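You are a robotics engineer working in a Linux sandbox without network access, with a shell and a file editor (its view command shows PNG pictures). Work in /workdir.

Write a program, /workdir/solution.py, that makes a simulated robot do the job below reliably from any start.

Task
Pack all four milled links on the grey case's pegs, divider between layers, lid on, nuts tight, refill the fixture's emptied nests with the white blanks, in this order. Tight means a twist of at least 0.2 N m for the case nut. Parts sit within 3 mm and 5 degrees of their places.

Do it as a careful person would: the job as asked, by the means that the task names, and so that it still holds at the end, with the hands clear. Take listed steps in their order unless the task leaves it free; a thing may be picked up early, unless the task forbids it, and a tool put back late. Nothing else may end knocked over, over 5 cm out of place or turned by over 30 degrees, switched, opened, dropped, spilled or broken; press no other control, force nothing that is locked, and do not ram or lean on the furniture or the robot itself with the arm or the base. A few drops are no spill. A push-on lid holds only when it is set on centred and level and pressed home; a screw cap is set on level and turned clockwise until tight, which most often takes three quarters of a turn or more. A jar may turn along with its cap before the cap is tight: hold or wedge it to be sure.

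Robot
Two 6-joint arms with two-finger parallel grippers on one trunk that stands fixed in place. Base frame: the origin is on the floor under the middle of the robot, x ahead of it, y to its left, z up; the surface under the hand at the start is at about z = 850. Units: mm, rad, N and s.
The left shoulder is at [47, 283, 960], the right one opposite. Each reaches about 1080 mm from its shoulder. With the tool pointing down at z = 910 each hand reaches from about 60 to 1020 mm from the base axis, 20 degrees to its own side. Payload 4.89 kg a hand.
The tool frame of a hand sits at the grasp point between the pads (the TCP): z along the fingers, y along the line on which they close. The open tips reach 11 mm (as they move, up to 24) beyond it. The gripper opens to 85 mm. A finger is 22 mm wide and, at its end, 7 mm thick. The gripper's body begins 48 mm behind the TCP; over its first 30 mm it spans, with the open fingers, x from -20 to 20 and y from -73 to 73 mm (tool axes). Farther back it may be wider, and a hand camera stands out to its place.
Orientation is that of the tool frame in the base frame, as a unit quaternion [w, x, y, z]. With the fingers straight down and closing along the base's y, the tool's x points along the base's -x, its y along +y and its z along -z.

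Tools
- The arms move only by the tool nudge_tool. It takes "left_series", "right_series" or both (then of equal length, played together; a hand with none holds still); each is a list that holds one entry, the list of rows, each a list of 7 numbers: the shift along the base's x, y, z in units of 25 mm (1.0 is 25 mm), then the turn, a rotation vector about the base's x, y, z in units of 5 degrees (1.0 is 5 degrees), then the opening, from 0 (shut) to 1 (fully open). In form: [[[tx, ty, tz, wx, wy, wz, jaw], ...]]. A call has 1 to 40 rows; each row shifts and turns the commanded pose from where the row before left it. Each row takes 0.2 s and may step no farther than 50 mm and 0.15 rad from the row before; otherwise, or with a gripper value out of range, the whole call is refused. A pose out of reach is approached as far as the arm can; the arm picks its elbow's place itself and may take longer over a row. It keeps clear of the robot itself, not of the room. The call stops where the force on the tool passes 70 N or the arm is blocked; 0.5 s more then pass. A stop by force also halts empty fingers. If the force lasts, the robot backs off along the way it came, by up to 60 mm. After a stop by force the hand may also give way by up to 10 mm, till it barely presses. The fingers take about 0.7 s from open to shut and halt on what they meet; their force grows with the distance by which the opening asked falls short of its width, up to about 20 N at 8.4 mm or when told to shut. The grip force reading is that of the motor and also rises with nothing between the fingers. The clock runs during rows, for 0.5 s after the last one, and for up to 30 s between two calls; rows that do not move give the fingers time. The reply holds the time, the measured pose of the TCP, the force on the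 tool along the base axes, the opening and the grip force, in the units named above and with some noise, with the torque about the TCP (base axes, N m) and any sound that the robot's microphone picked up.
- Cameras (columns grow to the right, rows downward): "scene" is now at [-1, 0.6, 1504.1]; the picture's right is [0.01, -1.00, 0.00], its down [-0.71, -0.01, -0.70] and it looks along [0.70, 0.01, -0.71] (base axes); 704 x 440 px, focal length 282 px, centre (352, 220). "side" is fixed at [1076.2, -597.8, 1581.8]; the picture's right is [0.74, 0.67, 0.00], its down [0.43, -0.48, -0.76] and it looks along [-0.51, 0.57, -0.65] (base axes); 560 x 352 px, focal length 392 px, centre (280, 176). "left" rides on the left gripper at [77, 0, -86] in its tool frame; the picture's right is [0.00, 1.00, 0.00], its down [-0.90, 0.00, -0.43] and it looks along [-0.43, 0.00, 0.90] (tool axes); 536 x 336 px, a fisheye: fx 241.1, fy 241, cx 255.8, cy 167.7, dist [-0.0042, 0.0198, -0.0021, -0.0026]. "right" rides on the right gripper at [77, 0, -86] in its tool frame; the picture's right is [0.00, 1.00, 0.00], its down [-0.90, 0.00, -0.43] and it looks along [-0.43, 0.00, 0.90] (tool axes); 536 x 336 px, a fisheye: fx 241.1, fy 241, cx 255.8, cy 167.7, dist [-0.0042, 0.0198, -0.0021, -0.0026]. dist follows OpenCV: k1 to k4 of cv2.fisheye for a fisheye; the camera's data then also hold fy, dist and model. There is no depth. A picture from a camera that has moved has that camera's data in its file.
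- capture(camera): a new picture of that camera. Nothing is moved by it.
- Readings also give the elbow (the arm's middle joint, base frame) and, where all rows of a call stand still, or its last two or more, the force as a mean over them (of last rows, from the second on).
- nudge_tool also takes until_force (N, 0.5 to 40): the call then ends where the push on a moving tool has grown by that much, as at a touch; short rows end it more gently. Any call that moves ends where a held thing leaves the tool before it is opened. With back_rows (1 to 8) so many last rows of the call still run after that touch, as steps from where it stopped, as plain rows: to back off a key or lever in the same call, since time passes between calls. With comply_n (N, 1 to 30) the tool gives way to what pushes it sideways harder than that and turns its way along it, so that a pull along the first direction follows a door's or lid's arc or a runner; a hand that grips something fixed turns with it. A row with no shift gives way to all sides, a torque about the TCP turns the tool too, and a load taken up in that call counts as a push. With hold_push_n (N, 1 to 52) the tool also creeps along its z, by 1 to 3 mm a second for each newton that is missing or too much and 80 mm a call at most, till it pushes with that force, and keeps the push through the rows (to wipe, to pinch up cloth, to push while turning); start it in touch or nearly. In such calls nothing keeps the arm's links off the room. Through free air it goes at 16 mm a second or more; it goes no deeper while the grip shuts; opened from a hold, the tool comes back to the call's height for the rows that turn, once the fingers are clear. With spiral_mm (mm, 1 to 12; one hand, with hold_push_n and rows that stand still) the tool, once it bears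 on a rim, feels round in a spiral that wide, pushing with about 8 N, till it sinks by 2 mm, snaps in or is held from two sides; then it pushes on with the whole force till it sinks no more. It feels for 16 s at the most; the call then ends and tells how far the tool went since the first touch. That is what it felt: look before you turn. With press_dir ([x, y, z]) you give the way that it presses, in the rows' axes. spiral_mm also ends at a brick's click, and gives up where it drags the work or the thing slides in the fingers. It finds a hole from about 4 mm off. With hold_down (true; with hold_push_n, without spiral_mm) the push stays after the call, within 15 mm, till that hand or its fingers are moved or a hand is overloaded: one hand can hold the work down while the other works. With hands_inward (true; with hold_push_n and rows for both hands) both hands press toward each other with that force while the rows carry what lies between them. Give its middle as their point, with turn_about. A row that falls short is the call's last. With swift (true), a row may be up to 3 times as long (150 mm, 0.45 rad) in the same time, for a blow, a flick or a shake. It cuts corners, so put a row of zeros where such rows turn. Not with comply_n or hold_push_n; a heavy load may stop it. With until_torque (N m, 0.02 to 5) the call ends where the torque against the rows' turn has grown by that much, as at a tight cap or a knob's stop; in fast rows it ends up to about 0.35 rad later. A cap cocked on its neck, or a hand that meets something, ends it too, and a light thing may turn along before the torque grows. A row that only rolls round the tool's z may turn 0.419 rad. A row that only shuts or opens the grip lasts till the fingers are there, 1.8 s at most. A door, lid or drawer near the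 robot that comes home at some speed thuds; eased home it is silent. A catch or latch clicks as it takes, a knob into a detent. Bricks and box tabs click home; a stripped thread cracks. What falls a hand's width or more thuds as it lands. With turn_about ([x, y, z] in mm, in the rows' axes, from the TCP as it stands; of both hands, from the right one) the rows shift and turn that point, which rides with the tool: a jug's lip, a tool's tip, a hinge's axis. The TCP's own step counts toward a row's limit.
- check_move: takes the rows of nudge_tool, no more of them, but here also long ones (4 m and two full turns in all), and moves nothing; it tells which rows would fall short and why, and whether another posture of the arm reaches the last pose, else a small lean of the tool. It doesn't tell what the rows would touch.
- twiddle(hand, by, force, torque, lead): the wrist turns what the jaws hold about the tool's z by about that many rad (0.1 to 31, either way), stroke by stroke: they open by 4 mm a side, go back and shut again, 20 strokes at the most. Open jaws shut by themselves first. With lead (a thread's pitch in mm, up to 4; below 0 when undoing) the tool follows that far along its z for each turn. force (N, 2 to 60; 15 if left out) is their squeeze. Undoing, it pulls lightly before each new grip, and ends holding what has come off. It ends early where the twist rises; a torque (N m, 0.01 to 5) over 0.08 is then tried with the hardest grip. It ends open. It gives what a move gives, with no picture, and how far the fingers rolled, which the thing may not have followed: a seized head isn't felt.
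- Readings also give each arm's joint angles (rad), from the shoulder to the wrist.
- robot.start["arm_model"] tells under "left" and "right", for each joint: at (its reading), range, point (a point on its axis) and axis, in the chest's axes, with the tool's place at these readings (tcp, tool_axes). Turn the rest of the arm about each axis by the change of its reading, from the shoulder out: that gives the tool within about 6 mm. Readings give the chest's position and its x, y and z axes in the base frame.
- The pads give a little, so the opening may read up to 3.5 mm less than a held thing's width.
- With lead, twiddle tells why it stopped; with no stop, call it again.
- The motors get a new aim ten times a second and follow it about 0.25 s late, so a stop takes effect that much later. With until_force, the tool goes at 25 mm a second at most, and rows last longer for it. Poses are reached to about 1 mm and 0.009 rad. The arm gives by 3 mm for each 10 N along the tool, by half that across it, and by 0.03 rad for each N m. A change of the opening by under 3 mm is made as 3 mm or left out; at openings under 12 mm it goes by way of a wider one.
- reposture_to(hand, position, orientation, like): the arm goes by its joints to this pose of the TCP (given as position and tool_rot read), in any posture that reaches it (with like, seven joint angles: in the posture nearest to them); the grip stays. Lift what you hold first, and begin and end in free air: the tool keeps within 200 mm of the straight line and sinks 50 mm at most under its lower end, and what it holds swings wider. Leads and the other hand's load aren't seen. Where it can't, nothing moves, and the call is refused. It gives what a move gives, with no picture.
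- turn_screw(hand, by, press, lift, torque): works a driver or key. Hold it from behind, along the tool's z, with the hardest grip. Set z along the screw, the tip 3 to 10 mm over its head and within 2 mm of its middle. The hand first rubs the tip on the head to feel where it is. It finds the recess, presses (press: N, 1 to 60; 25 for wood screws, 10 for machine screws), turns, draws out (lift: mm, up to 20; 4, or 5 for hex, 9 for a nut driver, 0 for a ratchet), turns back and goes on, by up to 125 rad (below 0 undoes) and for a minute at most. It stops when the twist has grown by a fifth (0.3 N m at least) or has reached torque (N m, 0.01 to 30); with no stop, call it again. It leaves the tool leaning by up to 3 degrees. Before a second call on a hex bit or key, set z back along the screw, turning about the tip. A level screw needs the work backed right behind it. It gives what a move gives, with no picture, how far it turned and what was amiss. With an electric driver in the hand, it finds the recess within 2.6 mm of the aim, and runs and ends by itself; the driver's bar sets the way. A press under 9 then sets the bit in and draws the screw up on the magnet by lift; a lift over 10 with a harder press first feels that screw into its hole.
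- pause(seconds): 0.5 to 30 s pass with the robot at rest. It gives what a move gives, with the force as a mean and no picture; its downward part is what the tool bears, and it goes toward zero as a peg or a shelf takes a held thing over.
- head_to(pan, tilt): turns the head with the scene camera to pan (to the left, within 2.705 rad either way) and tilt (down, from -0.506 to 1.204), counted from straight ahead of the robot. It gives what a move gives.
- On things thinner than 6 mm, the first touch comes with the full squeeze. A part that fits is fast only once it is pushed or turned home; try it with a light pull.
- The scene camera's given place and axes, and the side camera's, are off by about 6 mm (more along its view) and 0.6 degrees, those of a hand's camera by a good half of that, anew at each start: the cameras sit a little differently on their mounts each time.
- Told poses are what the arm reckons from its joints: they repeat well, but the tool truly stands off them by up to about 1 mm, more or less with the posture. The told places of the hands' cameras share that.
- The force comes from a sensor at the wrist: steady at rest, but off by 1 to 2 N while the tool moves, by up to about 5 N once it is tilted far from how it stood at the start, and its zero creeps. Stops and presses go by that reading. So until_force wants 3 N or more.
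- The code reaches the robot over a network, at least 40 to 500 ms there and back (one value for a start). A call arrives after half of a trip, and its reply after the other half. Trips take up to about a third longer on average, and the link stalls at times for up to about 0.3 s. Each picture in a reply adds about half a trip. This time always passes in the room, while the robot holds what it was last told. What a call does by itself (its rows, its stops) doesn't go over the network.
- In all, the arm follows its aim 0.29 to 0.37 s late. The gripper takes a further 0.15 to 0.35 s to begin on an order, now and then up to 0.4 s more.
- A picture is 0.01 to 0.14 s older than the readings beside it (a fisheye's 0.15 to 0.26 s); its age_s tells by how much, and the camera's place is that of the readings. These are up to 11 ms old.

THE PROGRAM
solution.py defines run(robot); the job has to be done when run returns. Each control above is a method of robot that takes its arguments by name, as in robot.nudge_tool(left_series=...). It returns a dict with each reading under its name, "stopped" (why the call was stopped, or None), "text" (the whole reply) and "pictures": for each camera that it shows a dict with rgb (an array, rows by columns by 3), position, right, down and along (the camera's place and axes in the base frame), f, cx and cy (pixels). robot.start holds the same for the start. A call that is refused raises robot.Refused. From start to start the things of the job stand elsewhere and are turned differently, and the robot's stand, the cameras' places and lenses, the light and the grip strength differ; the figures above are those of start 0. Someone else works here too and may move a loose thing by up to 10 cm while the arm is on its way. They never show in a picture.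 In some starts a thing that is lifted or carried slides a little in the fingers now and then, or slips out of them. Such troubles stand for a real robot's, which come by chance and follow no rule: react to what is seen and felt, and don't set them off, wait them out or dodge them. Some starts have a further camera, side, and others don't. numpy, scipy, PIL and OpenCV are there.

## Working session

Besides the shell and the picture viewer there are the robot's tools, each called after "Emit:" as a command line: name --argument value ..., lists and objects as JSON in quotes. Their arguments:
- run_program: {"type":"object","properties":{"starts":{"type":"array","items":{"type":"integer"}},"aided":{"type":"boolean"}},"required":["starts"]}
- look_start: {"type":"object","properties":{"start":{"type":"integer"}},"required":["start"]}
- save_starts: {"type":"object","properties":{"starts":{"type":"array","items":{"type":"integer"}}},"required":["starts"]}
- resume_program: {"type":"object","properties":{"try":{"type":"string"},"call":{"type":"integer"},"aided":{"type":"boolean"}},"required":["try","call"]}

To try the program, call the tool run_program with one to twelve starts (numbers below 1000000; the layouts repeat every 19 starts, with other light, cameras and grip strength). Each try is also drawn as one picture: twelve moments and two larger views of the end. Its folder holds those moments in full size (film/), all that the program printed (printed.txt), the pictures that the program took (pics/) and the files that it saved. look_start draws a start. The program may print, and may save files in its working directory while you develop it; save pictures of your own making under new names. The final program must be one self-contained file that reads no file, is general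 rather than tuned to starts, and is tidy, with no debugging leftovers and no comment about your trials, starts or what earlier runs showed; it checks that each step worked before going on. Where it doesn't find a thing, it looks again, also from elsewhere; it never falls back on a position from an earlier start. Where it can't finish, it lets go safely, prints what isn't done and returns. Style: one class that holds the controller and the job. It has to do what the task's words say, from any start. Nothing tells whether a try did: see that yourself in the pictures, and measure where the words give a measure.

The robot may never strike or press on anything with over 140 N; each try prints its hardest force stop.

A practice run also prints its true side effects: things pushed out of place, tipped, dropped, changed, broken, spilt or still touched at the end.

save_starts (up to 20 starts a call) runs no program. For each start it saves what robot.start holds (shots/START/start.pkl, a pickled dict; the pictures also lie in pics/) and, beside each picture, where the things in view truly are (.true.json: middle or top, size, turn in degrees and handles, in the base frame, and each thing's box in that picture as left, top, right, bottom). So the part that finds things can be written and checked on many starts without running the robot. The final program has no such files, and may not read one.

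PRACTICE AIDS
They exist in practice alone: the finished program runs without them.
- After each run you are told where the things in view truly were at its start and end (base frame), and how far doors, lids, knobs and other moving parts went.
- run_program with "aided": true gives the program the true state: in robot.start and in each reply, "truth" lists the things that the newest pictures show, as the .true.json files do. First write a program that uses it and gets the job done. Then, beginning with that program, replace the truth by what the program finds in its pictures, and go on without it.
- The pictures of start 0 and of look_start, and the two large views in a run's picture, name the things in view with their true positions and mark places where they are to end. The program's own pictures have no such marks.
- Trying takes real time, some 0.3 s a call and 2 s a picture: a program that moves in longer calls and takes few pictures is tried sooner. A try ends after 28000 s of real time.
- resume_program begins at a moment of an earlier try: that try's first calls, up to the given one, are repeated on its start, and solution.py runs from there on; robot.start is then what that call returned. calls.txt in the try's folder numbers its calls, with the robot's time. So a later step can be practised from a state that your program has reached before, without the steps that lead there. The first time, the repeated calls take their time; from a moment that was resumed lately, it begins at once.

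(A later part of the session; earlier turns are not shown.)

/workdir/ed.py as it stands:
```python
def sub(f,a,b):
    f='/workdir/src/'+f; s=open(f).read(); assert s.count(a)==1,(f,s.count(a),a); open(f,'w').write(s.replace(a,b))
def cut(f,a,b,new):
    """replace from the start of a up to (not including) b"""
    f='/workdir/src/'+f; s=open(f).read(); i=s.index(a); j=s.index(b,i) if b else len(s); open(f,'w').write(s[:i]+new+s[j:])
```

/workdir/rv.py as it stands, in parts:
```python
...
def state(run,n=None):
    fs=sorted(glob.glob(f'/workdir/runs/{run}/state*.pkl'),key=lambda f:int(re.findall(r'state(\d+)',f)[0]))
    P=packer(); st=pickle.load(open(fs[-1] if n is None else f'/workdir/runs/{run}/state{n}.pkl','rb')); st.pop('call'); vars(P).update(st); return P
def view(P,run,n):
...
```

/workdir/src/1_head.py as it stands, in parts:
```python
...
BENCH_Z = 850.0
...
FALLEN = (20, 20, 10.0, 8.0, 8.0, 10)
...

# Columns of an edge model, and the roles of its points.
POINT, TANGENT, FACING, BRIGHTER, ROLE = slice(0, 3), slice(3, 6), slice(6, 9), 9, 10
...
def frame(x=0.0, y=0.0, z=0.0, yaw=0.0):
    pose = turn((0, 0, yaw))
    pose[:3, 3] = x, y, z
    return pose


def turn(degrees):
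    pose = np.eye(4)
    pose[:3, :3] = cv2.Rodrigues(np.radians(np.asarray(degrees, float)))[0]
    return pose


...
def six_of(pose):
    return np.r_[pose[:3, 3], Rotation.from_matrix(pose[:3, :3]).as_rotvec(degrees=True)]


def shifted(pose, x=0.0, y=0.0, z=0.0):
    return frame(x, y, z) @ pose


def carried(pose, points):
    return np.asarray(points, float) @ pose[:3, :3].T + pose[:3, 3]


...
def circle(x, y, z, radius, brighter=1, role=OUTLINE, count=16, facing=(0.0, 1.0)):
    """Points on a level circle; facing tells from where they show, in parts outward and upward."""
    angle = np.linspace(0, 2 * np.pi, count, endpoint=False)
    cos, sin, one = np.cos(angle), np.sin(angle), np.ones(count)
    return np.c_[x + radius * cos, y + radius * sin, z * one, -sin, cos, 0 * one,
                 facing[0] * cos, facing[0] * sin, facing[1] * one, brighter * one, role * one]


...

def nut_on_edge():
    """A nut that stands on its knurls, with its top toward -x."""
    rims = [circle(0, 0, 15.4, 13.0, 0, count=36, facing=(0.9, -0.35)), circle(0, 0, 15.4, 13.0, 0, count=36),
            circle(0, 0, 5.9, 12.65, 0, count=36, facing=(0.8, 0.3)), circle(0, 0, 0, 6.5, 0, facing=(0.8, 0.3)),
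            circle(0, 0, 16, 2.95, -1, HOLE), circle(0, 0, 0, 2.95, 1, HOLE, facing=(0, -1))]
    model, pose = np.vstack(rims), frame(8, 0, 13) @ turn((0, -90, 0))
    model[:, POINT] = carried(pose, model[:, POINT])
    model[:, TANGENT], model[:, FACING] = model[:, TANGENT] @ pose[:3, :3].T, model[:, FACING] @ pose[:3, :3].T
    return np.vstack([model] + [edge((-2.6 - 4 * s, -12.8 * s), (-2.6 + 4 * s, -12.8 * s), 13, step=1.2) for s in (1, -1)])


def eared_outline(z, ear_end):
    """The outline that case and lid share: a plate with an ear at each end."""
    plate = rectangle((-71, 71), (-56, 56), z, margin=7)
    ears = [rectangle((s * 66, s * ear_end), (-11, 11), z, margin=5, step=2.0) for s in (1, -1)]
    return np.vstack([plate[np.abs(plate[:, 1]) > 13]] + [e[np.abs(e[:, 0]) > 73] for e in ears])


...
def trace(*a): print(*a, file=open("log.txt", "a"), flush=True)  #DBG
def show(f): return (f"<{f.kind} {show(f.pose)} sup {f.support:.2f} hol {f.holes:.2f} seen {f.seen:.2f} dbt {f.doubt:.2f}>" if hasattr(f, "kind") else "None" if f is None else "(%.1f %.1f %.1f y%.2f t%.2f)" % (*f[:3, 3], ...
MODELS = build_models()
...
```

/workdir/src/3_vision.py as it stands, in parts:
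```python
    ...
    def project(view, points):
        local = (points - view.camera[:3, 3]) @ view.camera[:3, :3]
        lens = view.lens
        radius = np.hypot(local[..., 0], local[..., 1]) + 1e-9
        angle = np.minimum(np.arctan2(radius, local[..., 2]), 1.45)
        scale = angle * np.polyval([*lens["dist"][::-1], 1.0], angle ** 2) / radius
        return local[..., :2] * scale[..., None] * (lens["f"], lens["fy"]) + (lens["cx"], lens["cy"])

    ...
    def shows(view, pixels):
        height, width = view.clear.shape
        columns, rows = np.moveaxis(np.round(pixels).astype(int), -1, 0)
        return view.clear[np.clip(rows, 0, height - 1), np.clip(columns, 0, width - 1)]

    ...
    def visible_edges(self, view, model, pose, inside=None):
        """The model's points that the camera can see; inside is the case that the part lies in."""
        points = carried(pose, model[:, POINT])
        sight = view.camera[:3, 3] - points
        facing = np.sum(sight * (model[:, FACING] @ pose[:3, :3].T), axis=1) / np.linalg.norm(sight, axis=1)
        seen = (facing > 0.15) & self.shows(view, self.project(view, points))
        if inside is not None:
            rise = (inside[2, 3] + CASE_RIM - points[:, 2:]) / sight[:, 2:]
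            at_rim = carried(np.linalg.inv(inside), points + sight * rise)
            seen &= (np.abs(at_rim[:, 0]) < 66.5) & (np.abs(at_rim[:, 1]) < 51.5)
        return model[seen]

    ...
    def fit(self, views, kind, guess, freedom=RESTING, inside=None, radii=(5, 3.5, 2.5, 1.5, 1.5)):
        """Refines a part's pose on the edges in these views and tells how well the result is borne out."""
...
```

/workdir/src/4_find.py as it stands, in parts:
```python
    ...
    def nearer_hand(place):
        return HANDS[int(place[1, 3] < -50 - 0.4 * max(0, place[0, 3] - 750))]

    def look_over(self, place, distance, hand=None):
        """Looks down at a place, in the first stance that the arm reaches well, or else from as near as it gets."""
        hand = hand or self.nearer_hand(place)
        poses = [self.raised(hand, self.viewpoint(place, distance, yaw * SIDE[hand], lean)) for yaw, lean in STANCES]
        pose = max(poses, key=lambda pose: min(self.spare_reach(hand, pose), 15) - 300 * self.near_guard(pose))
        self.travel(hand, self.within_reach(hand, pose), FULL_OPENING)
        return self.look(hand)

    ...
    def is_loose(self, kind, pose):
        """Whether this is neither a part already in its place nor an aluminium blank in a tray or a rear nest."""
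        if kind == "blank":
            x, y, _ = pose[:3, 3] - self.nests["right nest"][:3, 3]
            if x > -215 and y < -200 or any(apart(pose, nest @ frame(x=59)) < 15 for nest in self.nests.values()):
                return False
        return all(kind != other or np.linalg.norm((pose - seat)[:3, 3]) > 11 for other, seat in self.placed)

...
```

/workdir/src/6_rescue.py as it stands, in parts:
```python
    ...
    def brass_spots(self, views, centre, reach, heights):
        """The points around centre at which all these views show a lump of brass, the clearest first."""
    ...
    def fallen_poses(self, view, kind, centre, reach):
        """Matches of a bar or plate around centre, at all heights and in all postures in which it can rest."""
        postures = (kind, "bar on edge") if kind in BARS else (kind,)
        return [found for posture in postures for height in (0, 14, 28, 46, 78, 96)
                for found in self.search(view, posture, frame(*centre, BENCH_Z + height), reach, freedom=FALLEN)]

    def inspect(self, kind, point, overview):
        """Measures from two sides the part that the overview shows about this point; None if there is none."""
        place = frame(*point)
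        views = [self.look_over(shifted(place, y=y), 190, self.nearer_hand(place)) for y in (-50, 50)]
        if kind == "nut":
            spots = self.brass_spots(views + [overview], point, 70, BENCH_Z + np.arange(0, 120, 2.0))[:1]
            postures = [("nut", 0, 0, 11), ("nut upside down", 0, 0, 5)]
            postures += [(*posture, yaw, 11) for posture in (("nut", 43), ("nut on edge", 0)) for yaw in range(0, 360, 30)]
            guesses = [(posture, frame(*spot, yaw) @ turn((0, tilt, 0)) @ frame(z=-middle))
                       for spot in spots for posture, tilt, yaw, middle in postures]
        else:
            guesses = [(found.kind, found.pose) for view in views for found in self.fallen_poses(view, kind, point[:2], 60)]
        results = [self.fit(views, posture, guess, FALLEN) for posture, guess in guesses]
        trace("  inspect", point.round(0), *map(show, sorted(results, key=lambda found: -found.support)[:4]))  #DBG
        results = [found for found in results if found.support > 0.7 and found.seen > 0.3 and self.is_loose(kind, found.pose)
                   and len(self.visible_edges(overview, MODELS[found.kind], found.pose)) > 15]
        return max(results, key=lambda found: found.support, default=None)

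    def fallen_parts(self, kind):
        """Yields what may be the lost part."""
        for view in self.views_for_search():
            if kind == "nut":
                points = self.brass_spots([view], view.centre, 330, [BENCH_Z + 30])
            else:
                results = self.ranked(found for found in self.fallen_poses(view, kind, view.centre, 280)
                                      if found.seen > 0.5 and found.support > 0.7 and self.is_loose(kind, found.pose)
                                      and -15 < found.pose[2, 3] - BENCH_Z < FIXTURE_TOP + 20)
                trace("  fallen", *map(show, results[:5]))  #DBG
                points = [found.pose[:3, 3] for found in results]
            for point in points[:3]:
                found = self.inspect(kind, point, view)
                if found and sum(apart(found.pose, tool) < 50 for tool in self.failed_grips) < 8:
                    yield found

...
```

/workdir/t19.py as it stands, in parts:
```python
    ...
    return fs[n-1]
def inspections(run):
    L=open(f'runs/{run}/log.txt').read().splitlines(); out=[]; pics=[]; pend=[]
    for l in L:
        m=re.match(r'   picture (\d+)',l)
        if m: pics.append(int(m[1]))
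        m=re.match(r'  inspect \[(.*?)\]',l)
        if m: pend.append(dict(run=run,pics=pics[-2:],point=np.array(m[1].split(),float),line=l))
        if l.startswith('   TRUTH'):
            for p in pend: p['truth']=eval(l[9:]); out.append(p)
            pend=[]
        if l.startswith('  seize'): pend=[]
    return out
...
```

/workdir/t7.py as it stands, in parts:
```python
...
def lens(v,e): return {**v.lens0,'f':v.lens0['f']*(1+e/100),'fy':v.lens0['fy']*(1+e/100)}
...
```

View /workdir/v/a.png

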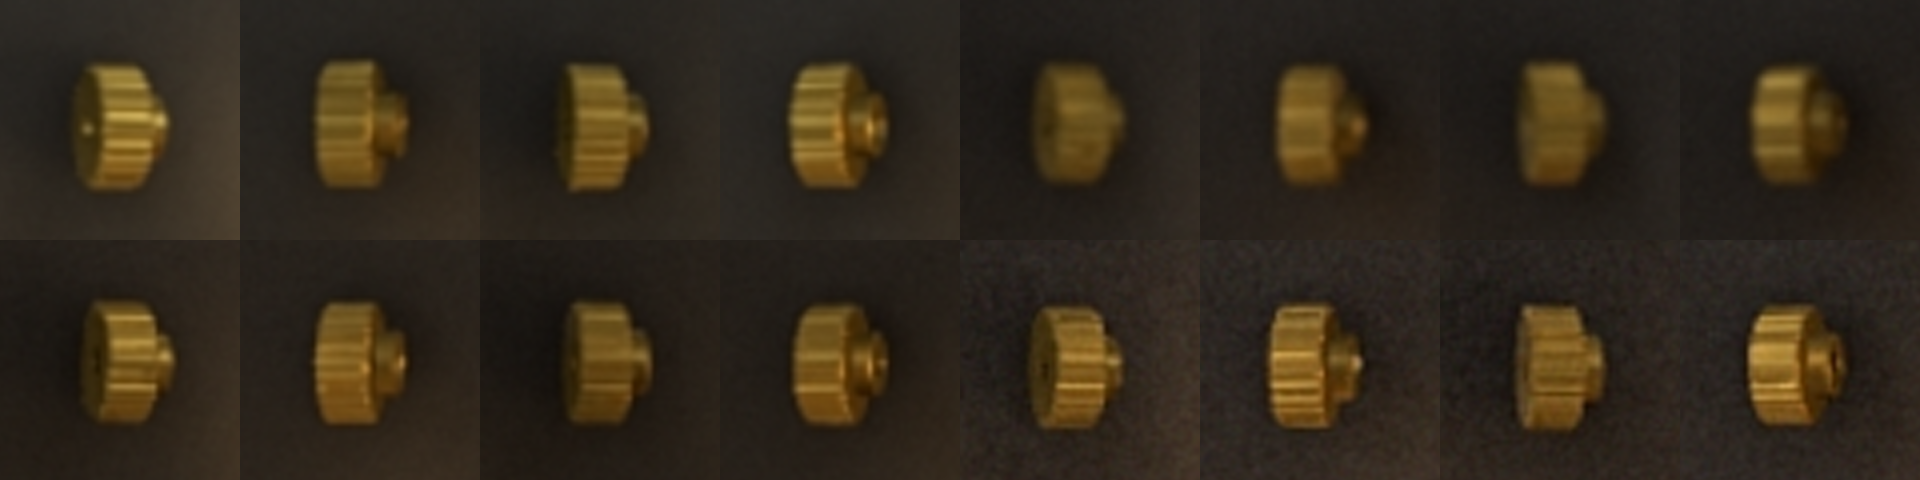

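```bash
cd /workdir && python3 - <<'EOF'
from ed import *
H='1_head.py'
cut(H,'def nut_on_edge','def eared_outline','''def nut_on_edge():
    """A nut that stands on its knurls, with its top toward -x."""
    pose = frame(8, 0, 13) @ turn((0, -90, 0))
    model = np.vstack([circle(0, 0, z, radius, 0, count=count, facing=(0, 0))
                       for z, radius, count in ((15.4, 13.0, 36), (5.9, 12.65, 36), (0.3, 6.5, 18))])
    model[:, POINT], model[:, TANGENT] = carried(pose, model[:, POINT]), model[:, TANGENT] @ pose[:3, :3].T
    return model


''')
sub(H,'# Columns of an edge model, and the roles of its points.','# Columns of an edge model, and the roles of its points. Points that face nowhere count only on the silhouette.')
V='3_vision.py'
sub(V,'''        sight = view.camera[:3, 3] - points
        facing = np.sum(sight * (model[:, FACING] @ pose[:3, :3].T), axis=1) / np.linalg.norm(sight, axis=1)
        seen = (facing > 0.15) & self.shows(view, self.project(view, points))
''','''        sight, pixels = view.camera[:3, 3] - points, self.project(view, points)
        seen = np.sum(sight * (model[:, FACING] @ pose[:3, :3].T), axis=1) > 0.15 * np.linalg.norm(sight, axis=1)
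        if not model[:, FACING].any():
            seen[cv2.convexHull(pixels.astype(np.float32), returnPoints=False).ravel()] = True
        seen &= self.shows(view, pixels)
''')
R='6_rescue.py'
cut(R,'    def inspect','    def fallen_parts','''    def inspect(self, kind, point, overview):
        """Measures from two sides the part that the overview shows about this point; None if there is none."""
        place = frame(*point)
        views = [self.look_over(shifted(place, y=y), 190, self.nearer_hand(place)) for y in (-50, 50)]
        if kind == "nut":
            spots = self.brass_spots(views + [overview], point, 70, BENCH_Z + np.arange(0, 120, 2.0))[:1]
            postures = [("nut", 0, 0, 11), ("nut upside down", 0, 0, 5)]
            postures += [(*posture, yaw, 12) for posture in (("nut", 38), ("nut on edge", 0)) for yaw in range(0, 360, 20)]
            guesses = [(posture, frame(*spot, yaw) @ turn((0, tilt, 0)) @ frame(z=-middle))
                       for spot in spots for posture, tilt, yaw, middle in postures]
        else:
            guesses = [(found.kind, found.pose) for view in views for found in self.fallen_poses(view, kind, point[:2], 60)]
        results = []
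        for posture, guess in guesses:
            found = self.fit(views, posture, guess, FALLEN)
            found.merit = found.support - 0.005 * np.linalg.norm(six_of(np.linalg.inv(guess) @ found.pose)[3:])
            if len(self.visible_edges(overview, MODELS[posture], found.pose)) > 15 and self.is_loose(kind, found.pose):
                results.append(found)
        trace("  inspect", point.round(0), *[show(f) + "%.2f" % f.merit for f in sorted(results, key=lambda found: -found.merit)[:4]])  #DBG
        return max((found for found in results if found.merit > 0.62 and found.seen > 0.25),
                   key=lambda found: found.merit, default=None)

''')
EOF
cat > t20.py <<'EOF'
from t19 import *
for s in (0,3,7,11):
    run=f'015_start{s}'; P=state(run)
    for I in inspections(run):
        t=[t for t in I['truth'] if np.hypot(*(I['point'][:2]-t['centre'][:2]))<40]
        if t and 'link' not in I['line']:
            vs=[view(P,run,n) for n in I['pics']]; it=iter(vs); P.look_over=lambda *a:next(it)
            out=[]; S.trace=lambda *a:out.append(a)
            f=P.inspect('nut',I['point'],vs[0])
            other=[o for o in out[-1][2:] if f and o.split('(')[0]!='<'+f.kind+' ']
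            print(s,t[0]['centre'],t[0]['tilt'],'|',S.show(f),f and round(f.merit,2),other[:1] if f else out[-1][2:4])
EOF
python3 t20.py
cat > t21.py <<'EOF'
from t19 import *
ims=[]
for s in (0,3,7,11):
    run=f'015_start{s}'; P=state(run); row=[]
    L=open(f'runs/{run}/log.txt').read().splitlines(); pics=[]
    for l in L:
        m=re.match(r'   picture (\d+)',l)
        if m: pics.append(int(m[1]))
        m=re.match(r'  SEEN <link \((\S+) (\S+) (\S+) y(\S+)',l)
        if m:
            T=S.frame(*map(float,m.groups()))
            for n in pics[-2:]:
                v=view(P,run,n); f=P.fit([v],'link',T)
                pts=np.stack(np.broadcast_arrays(np.arange(-55,55,.4)[None,:],np.arange(-20,20,.4)[:,None],16.),-1)
                row.append(cv2.remap(v.lens['rgb'][:,:,::-1].copy(),P.project(v,S.carried(f.pose,pts)).astype(np.float32),None,cv2.INTER_CUBIC))
    ims.append(np.hstack(row))
cv2.imwrite('v/a.png',np.vstack(ims))
EOF
python3 t21.py
```

```text
0 [315.0, -1.0, 858.0] 0 | <nut (315.1 -0.8 849.3 y-0.00 t0.16) sup 0.93 hol 1.00 seen 0.67 dbt 0.42> 0.93 []
0 [316.0, 0.0, 863.0] 90 | <nut on edge (316.3 -0.4 850.7 y90.36 t1.01) sup 0.77 hol 0.00 seen 0.37 dbt 1.82> 0.72 []
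0 [316.0, 0.0, 863.0] 90 | <nut on edge (316.3 0.1 850.4 y90.65 t0.48) sup 0.82 hol 0.00 seen 0.36 dbt 1.81> 0.76 ['<nut (314.9 4.1 847.9 y-61.47 t38.98) sup 0.49 hol 0.19 seen 0.59 dbt 0.53>0.48']
0 [316.0, 0.0, 863.0] 90 | <nut on edge (315.7 -0.5 851.5 y89.58 t1.21) sup 0.89 hol 0.00 seen 0.37 dbt 1.81> 0.84 []
0 [315.0, 0.0, 858.0] 180 | <nut upside down (315.5 0.0 850.5 y-0.00 t1.34) sup 0.90 hol 1.00 seen 0.66 dbt 0.22> 0.89 ['<nut (315.9 -0.3 844.6 y-0.02 t2.46) sup 0.68 hol 0.22 seen 0.65 dbt 0.54>0.67']
0 [316.0, -2.0, 858.0] 0 | <nut (315.5 -2.1 849.3 y0.02 t2.30) sup 0.90 hol 1.00 seen 0.67 dbt 0.44> 0.89 []
0 [317.0, -7.0, 860.0] 38 | <nut (316.1 -2.0 854.5 y-80.52 t35.71) sup 0.99 hol 1.00 seen 0.62 dbt 0.29> 0.98 []
0 [316.0, 0.0, 858.0] 0 | <nut (316.4 -0.0 848.9 y-0.00 t0.83) sup 0.93 hol 1.00 seen 0.67 dbt 0.41> 0.92 []
3 [415.0, 2.0, 858.0] 0 | <nut (416.4 1.6 848.6 y-0.03 t4.73) sup 0.95 hol 0.97 seen 0.67 dbt 0.52> 0.93 []
3 [415.0, 1.0, 863.0] 90 | <nut on edge (415.0 -0.1 850.4 y89.36 t1.70) sup 0.77 hol 0.00 seen 0.37 dbt 1.82> 0.73 []
3 [415.0, 1.0, 863.0] 90 | <nut on edge (415.0 0.3 850.6 y88.74 t1.74) sup 0.80 hol 0.00 seen 0.37 dbt 1.82> 0.76 []
3 [415.0, 1.0, 863.0] 90 | <nut on edge (415.3 -0.3 851.0 y90.33 t3.11) sup 0.86 hol 0.00 seen 0.37 dbt 1.81> 0.81 []
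3 [415.0, 1.0, 863.0] 90 | <nut on edge (414.8 0.5 849.5 y89.46 t0.05) sup 0.83 hol 0.00 seen 0.36 dbt 1.82> 0.78 []
3 [415.0, 1.0, 863.0] 90 | <nut on edge (414.9 -0.1 851.1 y88.44 t2.29) sup 0.91 hol 0.00 seen 0.36 dbt 1.82> 0.86 []
3 [415.0, 1.0, 863.0] 90 | <nut on edge (415.1 -0.3 850.8 y89.23 t3.60) sup 0.86 hol 0.00 seen 0.36 dbt 1.82> 0.81 []
3 [416.0, 0.0, 858.0] 0 | <nut (416.5 0.9 848.9 y0.06 t3.77) sup 0.91 hol 0.97 seen 0.68 dbt 0.52> 0.89 []
3 [413.0, 8.0, 858.0] 0 | <nut (413.5 8.3 848.5 y0.07 t3.97) sup 0.88 hol 0.91 seen 0.68 dbt 0.58> 0.86 []
3 [417.0, -2.0, 858.0] 0 | <nut (416.1 -1.5 849.4 y0.00 t1.84) sup 0.85 hol 0.97 seen 0.65 dbt 0.54> 0.84 []
7 [317.0, 2.0, 858.0] 0 | <nut (316.5 2.3 850.1 y-0.02 t2.33) sup 0.92 hol 1.00 seen 0.65 dbt 0.45> 0.9 []
7 [316.0, 0.0, 863.0] 90 | <nut on edge (315.7 0.3 850.9 y89.26 t0.23) sup 0.91 hol 0.00 seen 0.37 dbt 1.81> 0.86 []
7 [316.0, 0.0, 863.0] 90 | <nut on edge (315.8 0.0 851.5 y89.27 t2.02) sup 0.92 hol 0.00 seen 0.36 dbt 1.81> 0.87 []
7 [316.0, 1.0, 858.0] 180 | <nut upside down (316.5 1.1 850.3 y0.02 t2.60) sup 0.90 hol 1.00 seen 0.67 dbt 0.24> 0.89 ['<nut (316.5 1.0 844.4 y0.00 t1.08) sup 0.68 hol 0.22 seen 0.66 dbt 0.56>0.67']
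7 [316.0, -1.0, 858.0] 0 | <nut (316.5 -0.6 850.1 y0.00 t1.29) sup 0.92 hol 1.00 seen 0.68 dbt 0.44> 0.91 []
7 [319.0, 7.0, 858.0] 0 | <nut (318.9 6.8 849.5 y0.00 t0.99) sup 0.91 hol 1.00 seen 0.67 dbt 0.44> 0.9 []
7 [317.0, 0.0, 858.0] 0 | <nut (316.5 -0.2 850.3 y0.00 t0.19) sup 0.89 hol 1.00 seen 0.68 dbt 0.50> 0.89 []
11 [317.0, -1.0, 858.0] 0 | <nut (318.2 -1.8 847.1 y0.01 t1.83) sup 0.91 hol 1.00 seen 0.64 dbt 0.41> 0.91 []
11 [314.0, -1.0, 863.0] 90 | <nut on edge (314.9 -2.7 850.6 y89.88 t1.98) sup 0.88 hol 0.00 seen 0.37 dbt 1.81> 0.83 []
11 [314.0, -1.0, 863.0] 90 | <nut on edge (314.5 -2.5 850.3 y89.33 t2.16) sup 0.92 hol 0.00 seen 0.36 dbt 1.81> 0.87 []
11 [317.0, -1.0, 858.0] 180 | <nut upside down (318.4 -1.1 849.7 y0.00 t1.11) sup 0.90 hol 1.00 seen 0.66 dbt 0.20> 0.89 ['<nut (317.8 -1.2 844.3 y0.00 t1.56) sup 0.70 hol 0.16 seen 0.65 dbt 0.46>0.69']
11 [317.0, -1.0, 858.0] 0 | <nut (317.0 -2.5 849.1 y0.03 t2.79) sup 0.91 hol 1.00 seen 0.65 dbt 0.42> 0.89 []
11 [317.0, 4.0, 858.0] 0 | <nut (317.7 2.9 849.2 y0.01 t1.80) sup 0.93 hol 1.00 seen 0.65 dbt 0.45> 0.93 []
11 [317.0, 0.0, 858.0] 0 | <nut (317.3 -0.5 849.1 y-0.00 t1.86) sup 0.91 hol 1.00 seen 0.65 dbt 0.44> 0.9 ['<nut upside down (318.6 -1.1 855.1 y-0.31 t8.51) sup 0.82 hol 0.53 seen 0.63 dbt 0.25>0.77']
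```

View /workdir/v/a.png

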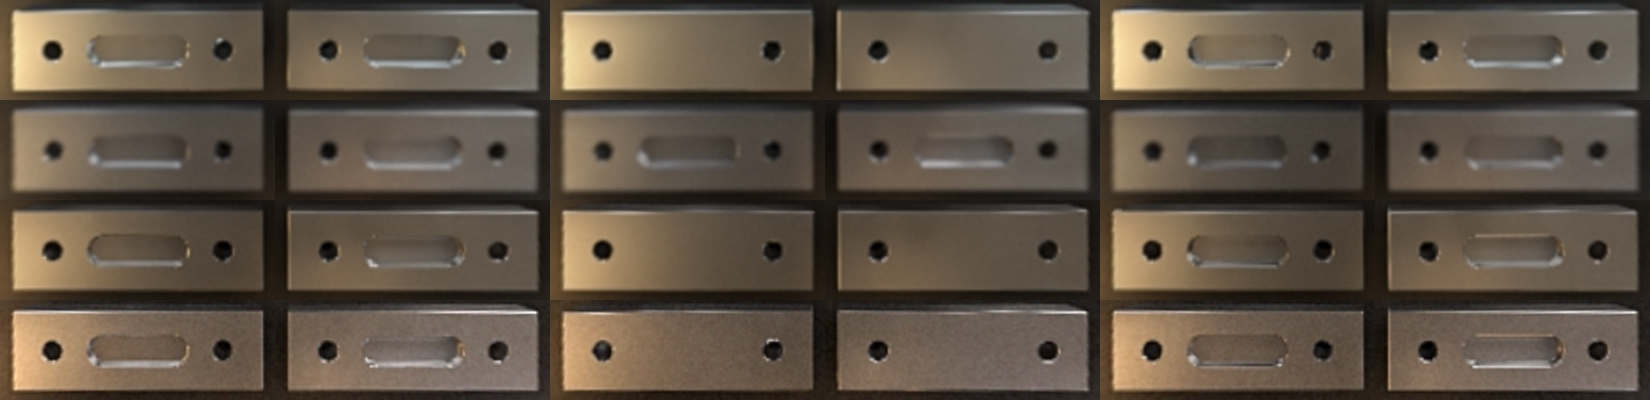

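```bash
cd /workdir && cat build.sh && wc -l src/* && cat src/1_head* src/2_arms*
```

```text
#!/bin/bash
# build.sh [final]
cd /workdir
if [ "$1" = final ]; then cat src/[0-9]_*.py | grep -v '#DBG$' > solution.py; else cat src/[0-9]_*.py > solution.py; fi
python3 -m py_compile solution.py && wc -l solution.py
  269 src/1_head.py
  122 src/2_arms.py
  237 src/3_vision.py
  147 src/4_find.py
  181 src/5_handle.py
  155 src/6_rescue.py
   75 src/7_nuts.py
  193 src/8_job.py
 1379 total
"""Packs the four milled links into their case, closes it and refills the fixture.

Every part is found by matching a model of its edges to the hand cameras' pictures. Before a part
is set down, it and its place are measured in one and the same picture, so that the errors of arm
and camera cancel; the last millimetre is found by feel. Lengths are in mm and angles in degrees
unless a name says otherwise; poses are 4 x 4 matrices in the base frame. A part's own frame has
its origin in the middle of its underside and x along its length.
"""
import itertools
from types import SimpleNamespace

import cv2
import numpy as np
from scipy import fft, ndimage, optimize
from scipy.spatial.transform import Rotation

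HANDS = ("left", "right")
SIDE = {"left": 1, "right": -1}
BENCH_Z = 850.0
FULL_OPENING = 85.3
UP = (0.0, 0.0, 1.0)
LEAN = 25.5  # of the tool, so that its camera looks straight down

# Points of the bench to look at, in this order, until a thing is found, and the headings and leans to look with.
LOOKOUTS = ((520, -200), (520, 200), (720, -380), (760, 0), (520, 0), (830, -80), (830, 140), (700, -180),
            (450, -450), (450, 420), (330, -150), (330, 150))
STANCES = ((0, 10), (90, LEAN), (90, 35), (0, -10), (0, -25), (-90, LEAN), (-90, 45))

# Length, width and height of the parts, and of the other postures in which they can come to rest after a fall.
SIZE = {
    "link": (100, 32, 16), "blank": (100, 32, 16), "nut": (26, 26, 16), "divider": (134, 104, 3), "lid": (142, 112, 4),
    "bar on edge": (100, 16, 32), "link upside down": (100, 32, 16), "link on end": (16, 32, 100),
    "nut upside down": (26, 26, 16), "nut on edge": (16, 26, 26),
}
BARS, PLATES, ROUND = ("link", "blank"), ("divider", "lid"), ("nut", "nut upside down")
QUARTER_TURNED = {"link upside down": "link on end", "link on end": "link",
                  "nut upside down": "nut on edge", "nut on edge": "nut"}
GRIP_WIDTH = {**{kind: size[1] for kind, size in SIZE.items()}, "divider": 14, "lid": 60}
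UPRIGHT_GRIP = {"nut": 3.0, "nut upside down": 2.0, "nut on edge": 8.0, "bar on edge": 18.0}  # the fingertips' height
CASE_FLOOR, CASE_RIM, STUD_TOP, STUD_X = 4.0, 43.0, 59.0, 82.0
PEG_X, PEG_Y, PEG_HEIGHT, KNOB_Y = 29.0, 34.0, 7.0, 36.0
TRAY_FLOOR, LOOSE_TOP = 4.0, 22.0
NUT_PITCH, NUT_OPENING = 1.0, 37.0
NUT_DROP = 6.5  # how far a nut slides down its stud before the thread takes
TIGHT = 0.2  # N m
NEST_FLOOR, NEST_WALL, NEST_PITCH, FIXTURE_TOP = 77.0, 20.0, 356.0, 101.0
NESTS = ("right nest", "left nest")
APRON = 490.0  # from the nests to the middle of the bench's front strip
LARGE = ("divider", "lid", "case", "closed case", *NESTS)
NEST_GRIP = {"right nest": (90, 6.5), "left nest": (-90, -11.5)}  # the tool's heading; where the fingers fit in
STANDS_AT = {"link": TRAY_FLOOR, "right nest": NEST_FLOOR, "left nest": NEST_FLOOR}

# Offsets to try where a part does not go in, in units of its play.
RING = [(0, 0), (1, 0), (-1, 0), (0.5, 0.9), (-0.5, -0.9), (-0.5, 0.9), (0.5, -0.9)]
PROBES = [(0, 0)] + RING + [(1.8 * x, 1.8 * y) for x, y in RING]

# How far a pose may stray from its first guess: shifts in mm, turns in degrees.
ON_BENCH = (20, 20, 0.15, 0.1, 0.1, 10)
RESTING = (20, 20, 1.0, 0.1, 0.1, 10)
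ON_UNKNOWN_LEVEL = (20, 20, 3.0, 0.1, 0.1, 10)
IN_HAND = (5, 5, 3.0, 1.5, 1.5, 5)
NOT_TIPPED = (5, 5, 0.3, 0.15, 0.15, 5)
SLID_DOWN = (0.3, 0.3, 6.0, 1.0, 1.0, 5)
FALLEN = (20, 20, 10.0, 8.0, 8.0, 10)
TIPS = ((20, 0, 0), (-20, 0, 0), (0, 20, 0), (0, -20, 0))  # further first guesses for a part that has fallen

# Columns of an edge model, and the roles of its points. Points that face nowhere count only on the silhouette.
POINT, TANGENT, FACING, BRIGHTER, ROLE = slice(0, 3), slice(3, 6), slice(6, 9), 9, 10
OUTLINE, HOLE, DETAIL = 0, 1, 2


def frame(x=0.0, y=0.0, z=0.0, yaw=0.0):
    pose = turn((0, 0, yaw))
    pose[:3, 3] = x, y, z
    return pose


def turn(degrees):
    pose = np.eye(4)
    pose[:3, :3] = cv2.Rodrigues(np.radians(np.asarray(degrees, float)))[0]
    return pose


def small_move(six):
    pose = turn(six[3:])
    pose[:3, 3] = six[:3]
    return pose


def six_of(pose):
    return np.r_[pose[:3, 3], Rotation.from_matrix(pose[:3, :3]).as_rotvec(degrees=True)]


def shifted(pose, x=0.0, y=0.0, z=0.0):
    return frame(x, y, z) @ pose


def carried(pose, points):
    return np.asarray(points, float) @ pose[:3, :3].T + pose[:3, 3]


def yaw_of(pose):
    return float(np.degrees(np.arctan2(-pose[0, 1], pose[1, 1])))


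def tilt_of(pose):
    return float(np.degrees(np.arccos(min(1.0, abs(pose[2, 2])))))


def levelled(pose):
    return frame(*pose[:3, 3], yaw_of(pose))


def apart(a, b):
    return float(np.linalg.norm(a[:2, 3] - b[:2, 3]))


def twist_between(a, b):
    """The turn about the vertical between two poses of a part whose ends are alike."""
    return (yaw_of(a) - yaw_of(b) + 90) % 180 - 90


def tool_pose(x, y, z, yaw=0.0, lean=0.0):
    """The fingers point down; a lean brings the camera over them and the wrist the other way."""
    return frame(x, y, z, yaw) @ turn((0, 180 + lean, 0))


def poses_between(start, goal, step):
    """Evenly spaced poses that end at the goal; the turn about the vertical never goes round the back."""
    shift, swing = goal[:3, 3] - start[:3, 3], yaw_of(goal) - yaw_of(start)
    rest = six_of(frame(yaw=-swing) @ goal @ np.linalg.inv(start))[3:]
    count = int(np.ceil(max(1, np.linalg.norm(shift) / step, np.hypot(swing, np.linalg.norm(rest)) / 8)))
    upright = shifted(start, *-start[:3, 3])
    return [frame(*start[:3, 3] + shift * share, swing * share) @ turn(rest * share) @ upright
            for share in np.linspace(0, 1, count + 1)[1:]]


def tip_reach(width):
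    """How far the fingertips reach beyond the TCP at this opening."""
    return float(np.interp(width, (13, 25, 32, 38, 51, 65, 85), (25, 24.6, 24, 23.4, 21.3, 18.3, 11.5)))


def brassiness(colours):
    """About 0.5 for brass and 0 for grey or orange."""
    red, green, blue = np.moveaxis(colours, -1, 0)
    return np.clip((green - blue) / (green + blue + 12), 0, 1) * (0.95 * green < red) * (red < 1.9 * green)


def box_corners(xs, ys, zs):
    return np.array(list(itertools.product(xs, ys, zs)), float)


def edge(a, b, z, brighter=1, role=OUTLINE, facing=UP, margin=0.0, step=4.0):
    """Points on a level edge; brighter tells whether its left side tends to be the brighter one."""
    a, b = np.array([*a, z], float), np.array([*b, z], float)
    length = np.linalg.norm(b - a)
    tangent = (b - a) / length
    count = max(2, round((length - 2 * margin) / step))
    along = margin + (np.arange(count) + 0.5) * (length - 2 * margin) / count
    return np.c_[a + along[:, None] * tangent, np.tile([*tangent, *facing, brighter, role], (count, 1))]


def rectangle(xs, ys, z, brighter=1, role=OUTLINE, margin=1.5, step=4.0, foot=False):
    """The edges of a top face, or those at the foot of a block, which show from their own side."""
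    (x0, x1), (y0, y1) = sorted(xs), sorted(ys)
    corners = [(x0, y0), (x1, y0), (x1, y1), (x0, y1), (x0, y0)]
    outward = [(0, -1, 0), (1, 0, 0), (0, 1, 0), (-1, 0, 0)]
    return np.vstack([edge(corners[i], corners[i + 1], z, brighter, role, outward[i] if foot else UP, margin, step)
                      for i in range(4)])


def circle(x, y, z, radius, brighter=1, role=OUTLINE, count=16, facing=(0.0, 1.0)):
    """Points on a level circle; facing tells from where they show, in parts outward and upward."""
    angle = np.linspace(0, 2 * np.pi, count, endpoint=False)
    cos, sin, one = np.cos(angle), np.sin(angle), np.ones(count)
    return np.c_[x + radius * cos, y + radius * sin, z * one, -sin, cos, 0 * one,
                 facing[0] * cos, facing[0] * sin, facing[1] * one, brighter * one, role * one]


def knurled_head(top, foot):
    """The rims, each as height and radius, where they outline a nut's head; the near top rim only glares."""
    return np.vstack([circle(0, 0, *top, count=36, facing=(-0.9, 0.35)), circle(0, 0, *foot, count=30, facing=(1, 0))])


def nut_on_edge():
    """A nut that stands on its knurls, with its top toward -x."""
    pose = frame(8, 0, 13) @ turn((0, -90, 0))
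    model = np.vstack([circle(0, 0, z, radius, 0, count=count, facing=(0, 0))
                       for z, radius, count in ((15.4, 13.0, 36), (5.9, 12.65, 36), (0.3, 6.5, 18))])
    model[:, POINT], model[:, TANGENT] = carried(pose, model[:, POINT]), model[:, TANGENT] @ pose[:3, :3].T
    return model


def eared_outline(z, ear_end):
    """The outline that case and lid share: a plate with an ear at each end."""
    plate = rectangle((-71, 71), (-56, 56), z, margin=7)
    ears = [rectangle((s * 66, s * ear_end), (-11, 11), z, margin=5, step=2.0) for s in (1, -1)]
    return np.vstack([plate[np.abs(plate[:, 1]) > 13]] + [e[np.abs(e[:, 0]) > 73] for e in ears])


def nest_model(out, plate_hole, blocks):
    """One end of the fixture, seen from the floor of its near nest; out is the way to that end."""
    plate_end = out * (plate_hole + 25)
    parts = [circle(x, out * plate_hole, 0.4, 4.5, -1, HOLE) for x in (-0.7, 65.5)]
    parts += [circle(x, out * 59.05, 19.5, 5.9, -1, HOLE) for x in (-7.7, 66.7)]
    parts += [edge((x, out * 78), (x, plate_end), 0.4, 0, margin=3) for x in (-24.4, 90.5)]
    parts += [edge((-24.4, plate_end), (90.5, plate_end), 0.4, 0, margin=3),
              edge((-25.6, out * 67.9), (86, out * 67.9), 19.5, 0, margin=3),
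              rectangle((-51.8, -39), (-43.6, 53.1), 15.7),
              rectangle((43, 75), (-50, 50), 16, 0)]
    parts += [circle(29.5, y, 14.2, 6.5, 0) for y in blocks]
    return np.vstack(parts)


def build_models():
    bar = [rectangle((-50, 50), (-16, 16), 16, step=3.0),
           rectangle((-50, 50), (-16, 16), 0, 0, DETAIL, step=6.0, foot=True)]
    pegs = list(itertools.product((PEG_X, -PEG_X), (PEG_Y, -PEG_Y)))
    return {
        "blank": np.vstack(bar),
        "link": np.vstack(bar[:1] + [circle(s * PEG_Y, 0, 16, 3.85, -1, HOLE, 20) for s in (1, -1)]),
        "divider": np.vstack([rectangle((-67, 67), (-52, 52), 3, margin=5)]
                             + [circle(0, s * KNOB_Y, 20, 6.9, 0, DETAIL, 20) for s in (1, -1)]
                             + [circle(x, y, 10, 2.5, 0, DETAIL, 8) for x, y in pegs]),
        "lid": np.vstack([eared_outline(4, 94), rectangle((-30, 30), (-7, 7), 21, -1, DETAIL, 3, 6.0)]
                         + [circle(s * STUD_X, 0, 4, 3.4, -1, HOLE) for s in (1, -1)]),
        "case": np.vstack([eared_outline(CASE_RIM, 93), rectangle((-68, 68), (-53, 53), CASE_RIM, -1, margin=5)]),
        "closed case": np.vstack([eared_outline(CASE_RIM + 4, 94),
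                                  rectangle((-30, 30), (-7, 7), CASE_RIM + 21, -1, OUTLINE, 3, 6.0)]),
        "nut": np.vstack([knurled_head((15.4, 13.0), (5.9, 12.65)), circle(0, 0, 16, 2.95, -1, HOLE)]),
        "nut upside down": np.vstack([knurled_head((10.1, 12.65), (0.6, 13.0)), circle(0, 0, 16, 2.95, -1, HOLE),
                                      circle(0, 0, 16, 6.5, 0, DETAIL)]),
        "nut on edge": nut_on_edge(),
        "bar on edge": np.vstack([rectangle((-50, 50), (-8, 8), 32, step=3.0),
                                  rectangle((-50, 50), (-8, 8), 0, 0, DETAIL, step=6.0, foot=True)]),
        "right nest": nest_model(-1, 96.6, (23.5, -36.5)),
        "left nest": nest_model(1, 107.5, (20, -42)),
    }


np.set_printoptions(suppress=True, linewidth=200)  #DBG
def trace(*a): print(*a, file=open("log.txt", "a"), flush=True)  #DBG
def show(f): return (f"<{f.kind} {show(f.pose)} sup {f.support:.2f} hol {f.holes:.2f} seen {f.seen:.2f} dbt {f.doubt:.2f}>" if hasattr(f, "kind") else "None" if f is None else "(%.1f %.1f %.1f y%.2f t%.2f)" % (*f[:3, 3], yaw_of(f), tilt_of(f)))  #DBG
MODELS = build_models()
CAMERA_MOUNT = frame(77, 0, -86) @ turn((0, -LEAN, 0)) @ turn((0, 0, 90))
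CAMERA_BODY = carried(CAMERA_MOUNT, box_corners((-25, 0, 25), (-20, 20), (-35, 5)))


class LinkPacker:
    """The controller and the job. A step that cannot go on raises RuntimeError."""

    def __init__(self, robot):
        self.robot = robot
        self.readings = dict(robot.start)
        self.aim = {hand: self.pose(hand) for hand in HANDS}
        self.jaw = {hand: 1.0 for hand in HANDS}
        self.parked = set()
        self.mount_error = {hand: np.eye(4) for hand in HANDS}
        self.bench = {hand: BENCH_Z for hand in HANDS}
        self.held = {hand: None for hand in HANDS}
        self.overviews = []
        self.case = None
        self.divider_in_case = frame(z=CASE_FLOOR + 16)
        self.nests = {}
        self.placed = []
        self.free_spots = []
        self.lost_at = None  # where the part at hand went astray
        self.laid_at = None  # where it was laid down again
        self.failed_grips = []

    # ------------------------------------------------------------------ arms

    def pose(self, hand):
        pose = frame(*self.readings[hand + "_position"])
        pose[:3, :3] = Rotation.from_quat(np.roll(self.readings[hand + "_tool_rot"], -1)).as_matrix()
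        return pose

    def width(self, hand):
        return self.readings[hand + "_gripper_width"]

    @staticmethod
    def spare_reach(hand, tool):
        """How much farther the arm could stretch with its tool at this pose."""
        wrist = tool[:3, 3] - 242.0 * tool[:3, 2] - (60.0, 420.0 * SIDE[hand], 960.0)
        offset = 133.3 * SIDE[hand]
        heading = np.arctan2(wrist[1], wrist[0]) + np.arcsin(offset / max(np.hypot(*wrist[:2]), 134.0))
        across = np.array([-np.sin(heading), np.cos(heading), 0.0])
        axis = np.cross(tool[:3, 2], across)
        return 817.2 - float(np.linalg.norm(wrist + offset * across - 99.7 * axis / np.linalg.norm(axis)))

    def within_reach(self, hand, tool):
        """The pose, drawn back toward the robot as far as the arm needs."""
        poses = (shifted(tool, x=-back) for back in range(0, 200, 5))
        return next((pose for pose in poses if self.spare_reach(hand, pose) > 8), tool)

    def move(self, hand, *goals, opening=None, step=45.0, still=0, **options):
        """Moves the tool through these poses and tells why it was stopped, or None."""
        if opening is not None:
            self.jaw[hand] = min(1.0, opening / FULL_OPENING)
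        path = [self.aim[hand], *goals]
        poses = path[:1] + [pose for a, b in zip(path, path[1:]) for pose in poses_between(a, b, step)]
        poses += path[-1:] * still
        rows = [[*map(float, np.r_[(b - a)[:3, 3] / 25, six_of(b @ np.linalg.inv(a))[3:] / 5]), self.jaw[hand]]
                for a, b in zip(poses, poses[1:])]
        for first in range(0, len(rows), 40):
            self.readings.update(self.robot.nudge_tool(**{hand + "_series": [rows[first:first + 40]]}, **options))
            if self.readings["stopped"]:
                break
        stopped = self.readings["stopped"]
        drift = six_of(np.linalg.inv(path[-1]) @ self.pose(hand))
        lost_track = stopped or "hold_push_n" in options or np.abs(drift).max() > 3
        self.aim[hand] = self.pose(hand) if lost_track else path[-1] @ small_move(0.25 * drift)
        if stopped or np.abs(drift).max() > 3: trace("   move", hand, show(path[-1]), "->", show(self.pose(hand)), self.readings[hand + "_wrist_force"], self.width(hand), (stopped or "")[:150])  #DBG
        if self.held[hand]:
            self.check_hold(hand)
        return stopped

    def set_opening(self, hand, opening):
        self.move(hand, opening=opening, still=1)

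    def settle(self, hand, goal, tolerance):
        """The joints stop a little off their aim, differently each time: comes back until they are close."""
        for attempt in range(6):
            self.move(hand, shifted(goal, z=5) @ frame(1.5, 1.5, 0, 1.5), goal)
            miss = np.hypot(apart(self.pose(hand), goal), twist_between(self.pose(hand), goal))
            if miss < tolerance + 0.04 * attempt:
                break
        trace("   settle", attempt, round(miss, 2))  #DBG

    def obstacles(self):
        """Boxes around the case, the fixture and its vise, each as pose, two corners and height."""
        if not self.nests:
            return [(frame(), (-2000, -2000), (2000, 2000), FIXTURE_TOP)]
        nest = self.nests["right nest"]
        return [(self.case, (-71, -56), (71, 56), CASE_RIM + 4), (self.case, (-95, -13), (95, 13), CASE_RIM + 25),
                (nest, (-55, -122), (120, 490), FIXTURE_TOP), (nest, (-155, 70), (120, 260), FIXTURE_TOP)]

    def depths(self, hand, tool, solids, floor, margin):
        """How deep the corners of these solids, which ride on the tool, lie under the tops of the things around."""
        points = carried(tool, np.vstack(solids))
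        tops = np.full(len(points), floor)
        for pose, low, high, top in self.obstacles():
            local = carried(np.linalg.inv(pose), points)[:, :2]
            inside = np.all((local + margin > low) & (local - margin < high), axis=1)
            tops[inside] = np.maximum(tops[inside], top)
        return self.bench[hand] + tops - points[:, 2]

    def rise_needed(self, hand, tool):
        """How much higher the tool has to be for gripper, camera and load to clear all things."""
        held = self.held[hand]
        solids = self.gripper_solids(self.width(hand)) + [CAMERA_BODY]
        solids += self.part_solids(held.kind, held.grip) if held else self.gripper_solids(FULL_OPENING)
        return 14 + self.depths(hand, tool, solids, LOOSE_TOP if held else STUD_TOP, 22).max()

    def raised(self, hand, tool):
        return shifted(tool, z=max(0.0, self.rise_needed(hand, tool)))

    def travel(self, hand, goal, opening=None):
        """Goes to the goal with the other arm out of the way."""
        self.park(HANDS[hand == "left"])
        self.parked.discard(hand)
        self.fly(hand, goal, opening)

    def fly(self, hand, goal, opening=None):
        """Goes up, across and down to the goal; a load is carried gently and no higher than it has to be."""
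        step = 25.0 if self.held[hand] else 45.0
        way = [self.within_reach(hand, pose) for pose in [self.aim[hand], *poses_between(self.aim[hand], goal, step - 1)]]
        heights = ndimage.maximum_filter1d([pose[2, 3] + self.rise_needed(hand, pose) for pose in way], 3)
        way = [self.within_reach(hand, shifted(pose, z=max(0.0, z - pose[2, 3]))) for pose, z in zip(way, heights)]
        stopped = way[0][2, 3] > self.aim[hand][2, 3] + 1 and self.move(hand, way[0], step=step)
        stopped = stopped or self.move(hand, *way[1:], goal, opening=opening, step=step, still=2)
        if stopped:
            self.move(hand, shifted(self.pose(hand), -15, 0, 15))
            raise RuntimeError(f"the {hand} arm was stopped on its way")
        if np.linalg.norm(self.pose(hand)[:3, 3] - goal[:3, 3]) > 15:
            raise RuntimeError(f"the {hand} arm did not reach its goal")

    def park(self, hand):
        if hand not in self.parked:
            self.fly(hand, tool_pose(330, 430 * SIDE[hand], 1080), None if self.held[hand] else FULL_OPENING)
            self.parked.add(hand)

    def lower(self, hand, depth, force=4.0, step=4.0):
        """Lowers the tool by this much or until it touches, and tells whether it touched."""
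        return bool(self.move(hand, shifted(self.aim[hand], z=-depth), step=step, until_force=force))

    def check_hold(self, hand):
        held = self.held[hand]
        if self.width(hand) < GRIP_WIDTH[held.kind] - 5 or "left the" in (self.readings["stopped"] or ""):
            self.held[hand], self.lost_at = None, self.pose(hand) @ held.grip
            raise RuntimeError(f"the {held.kind} slipped out of the fingers")
```

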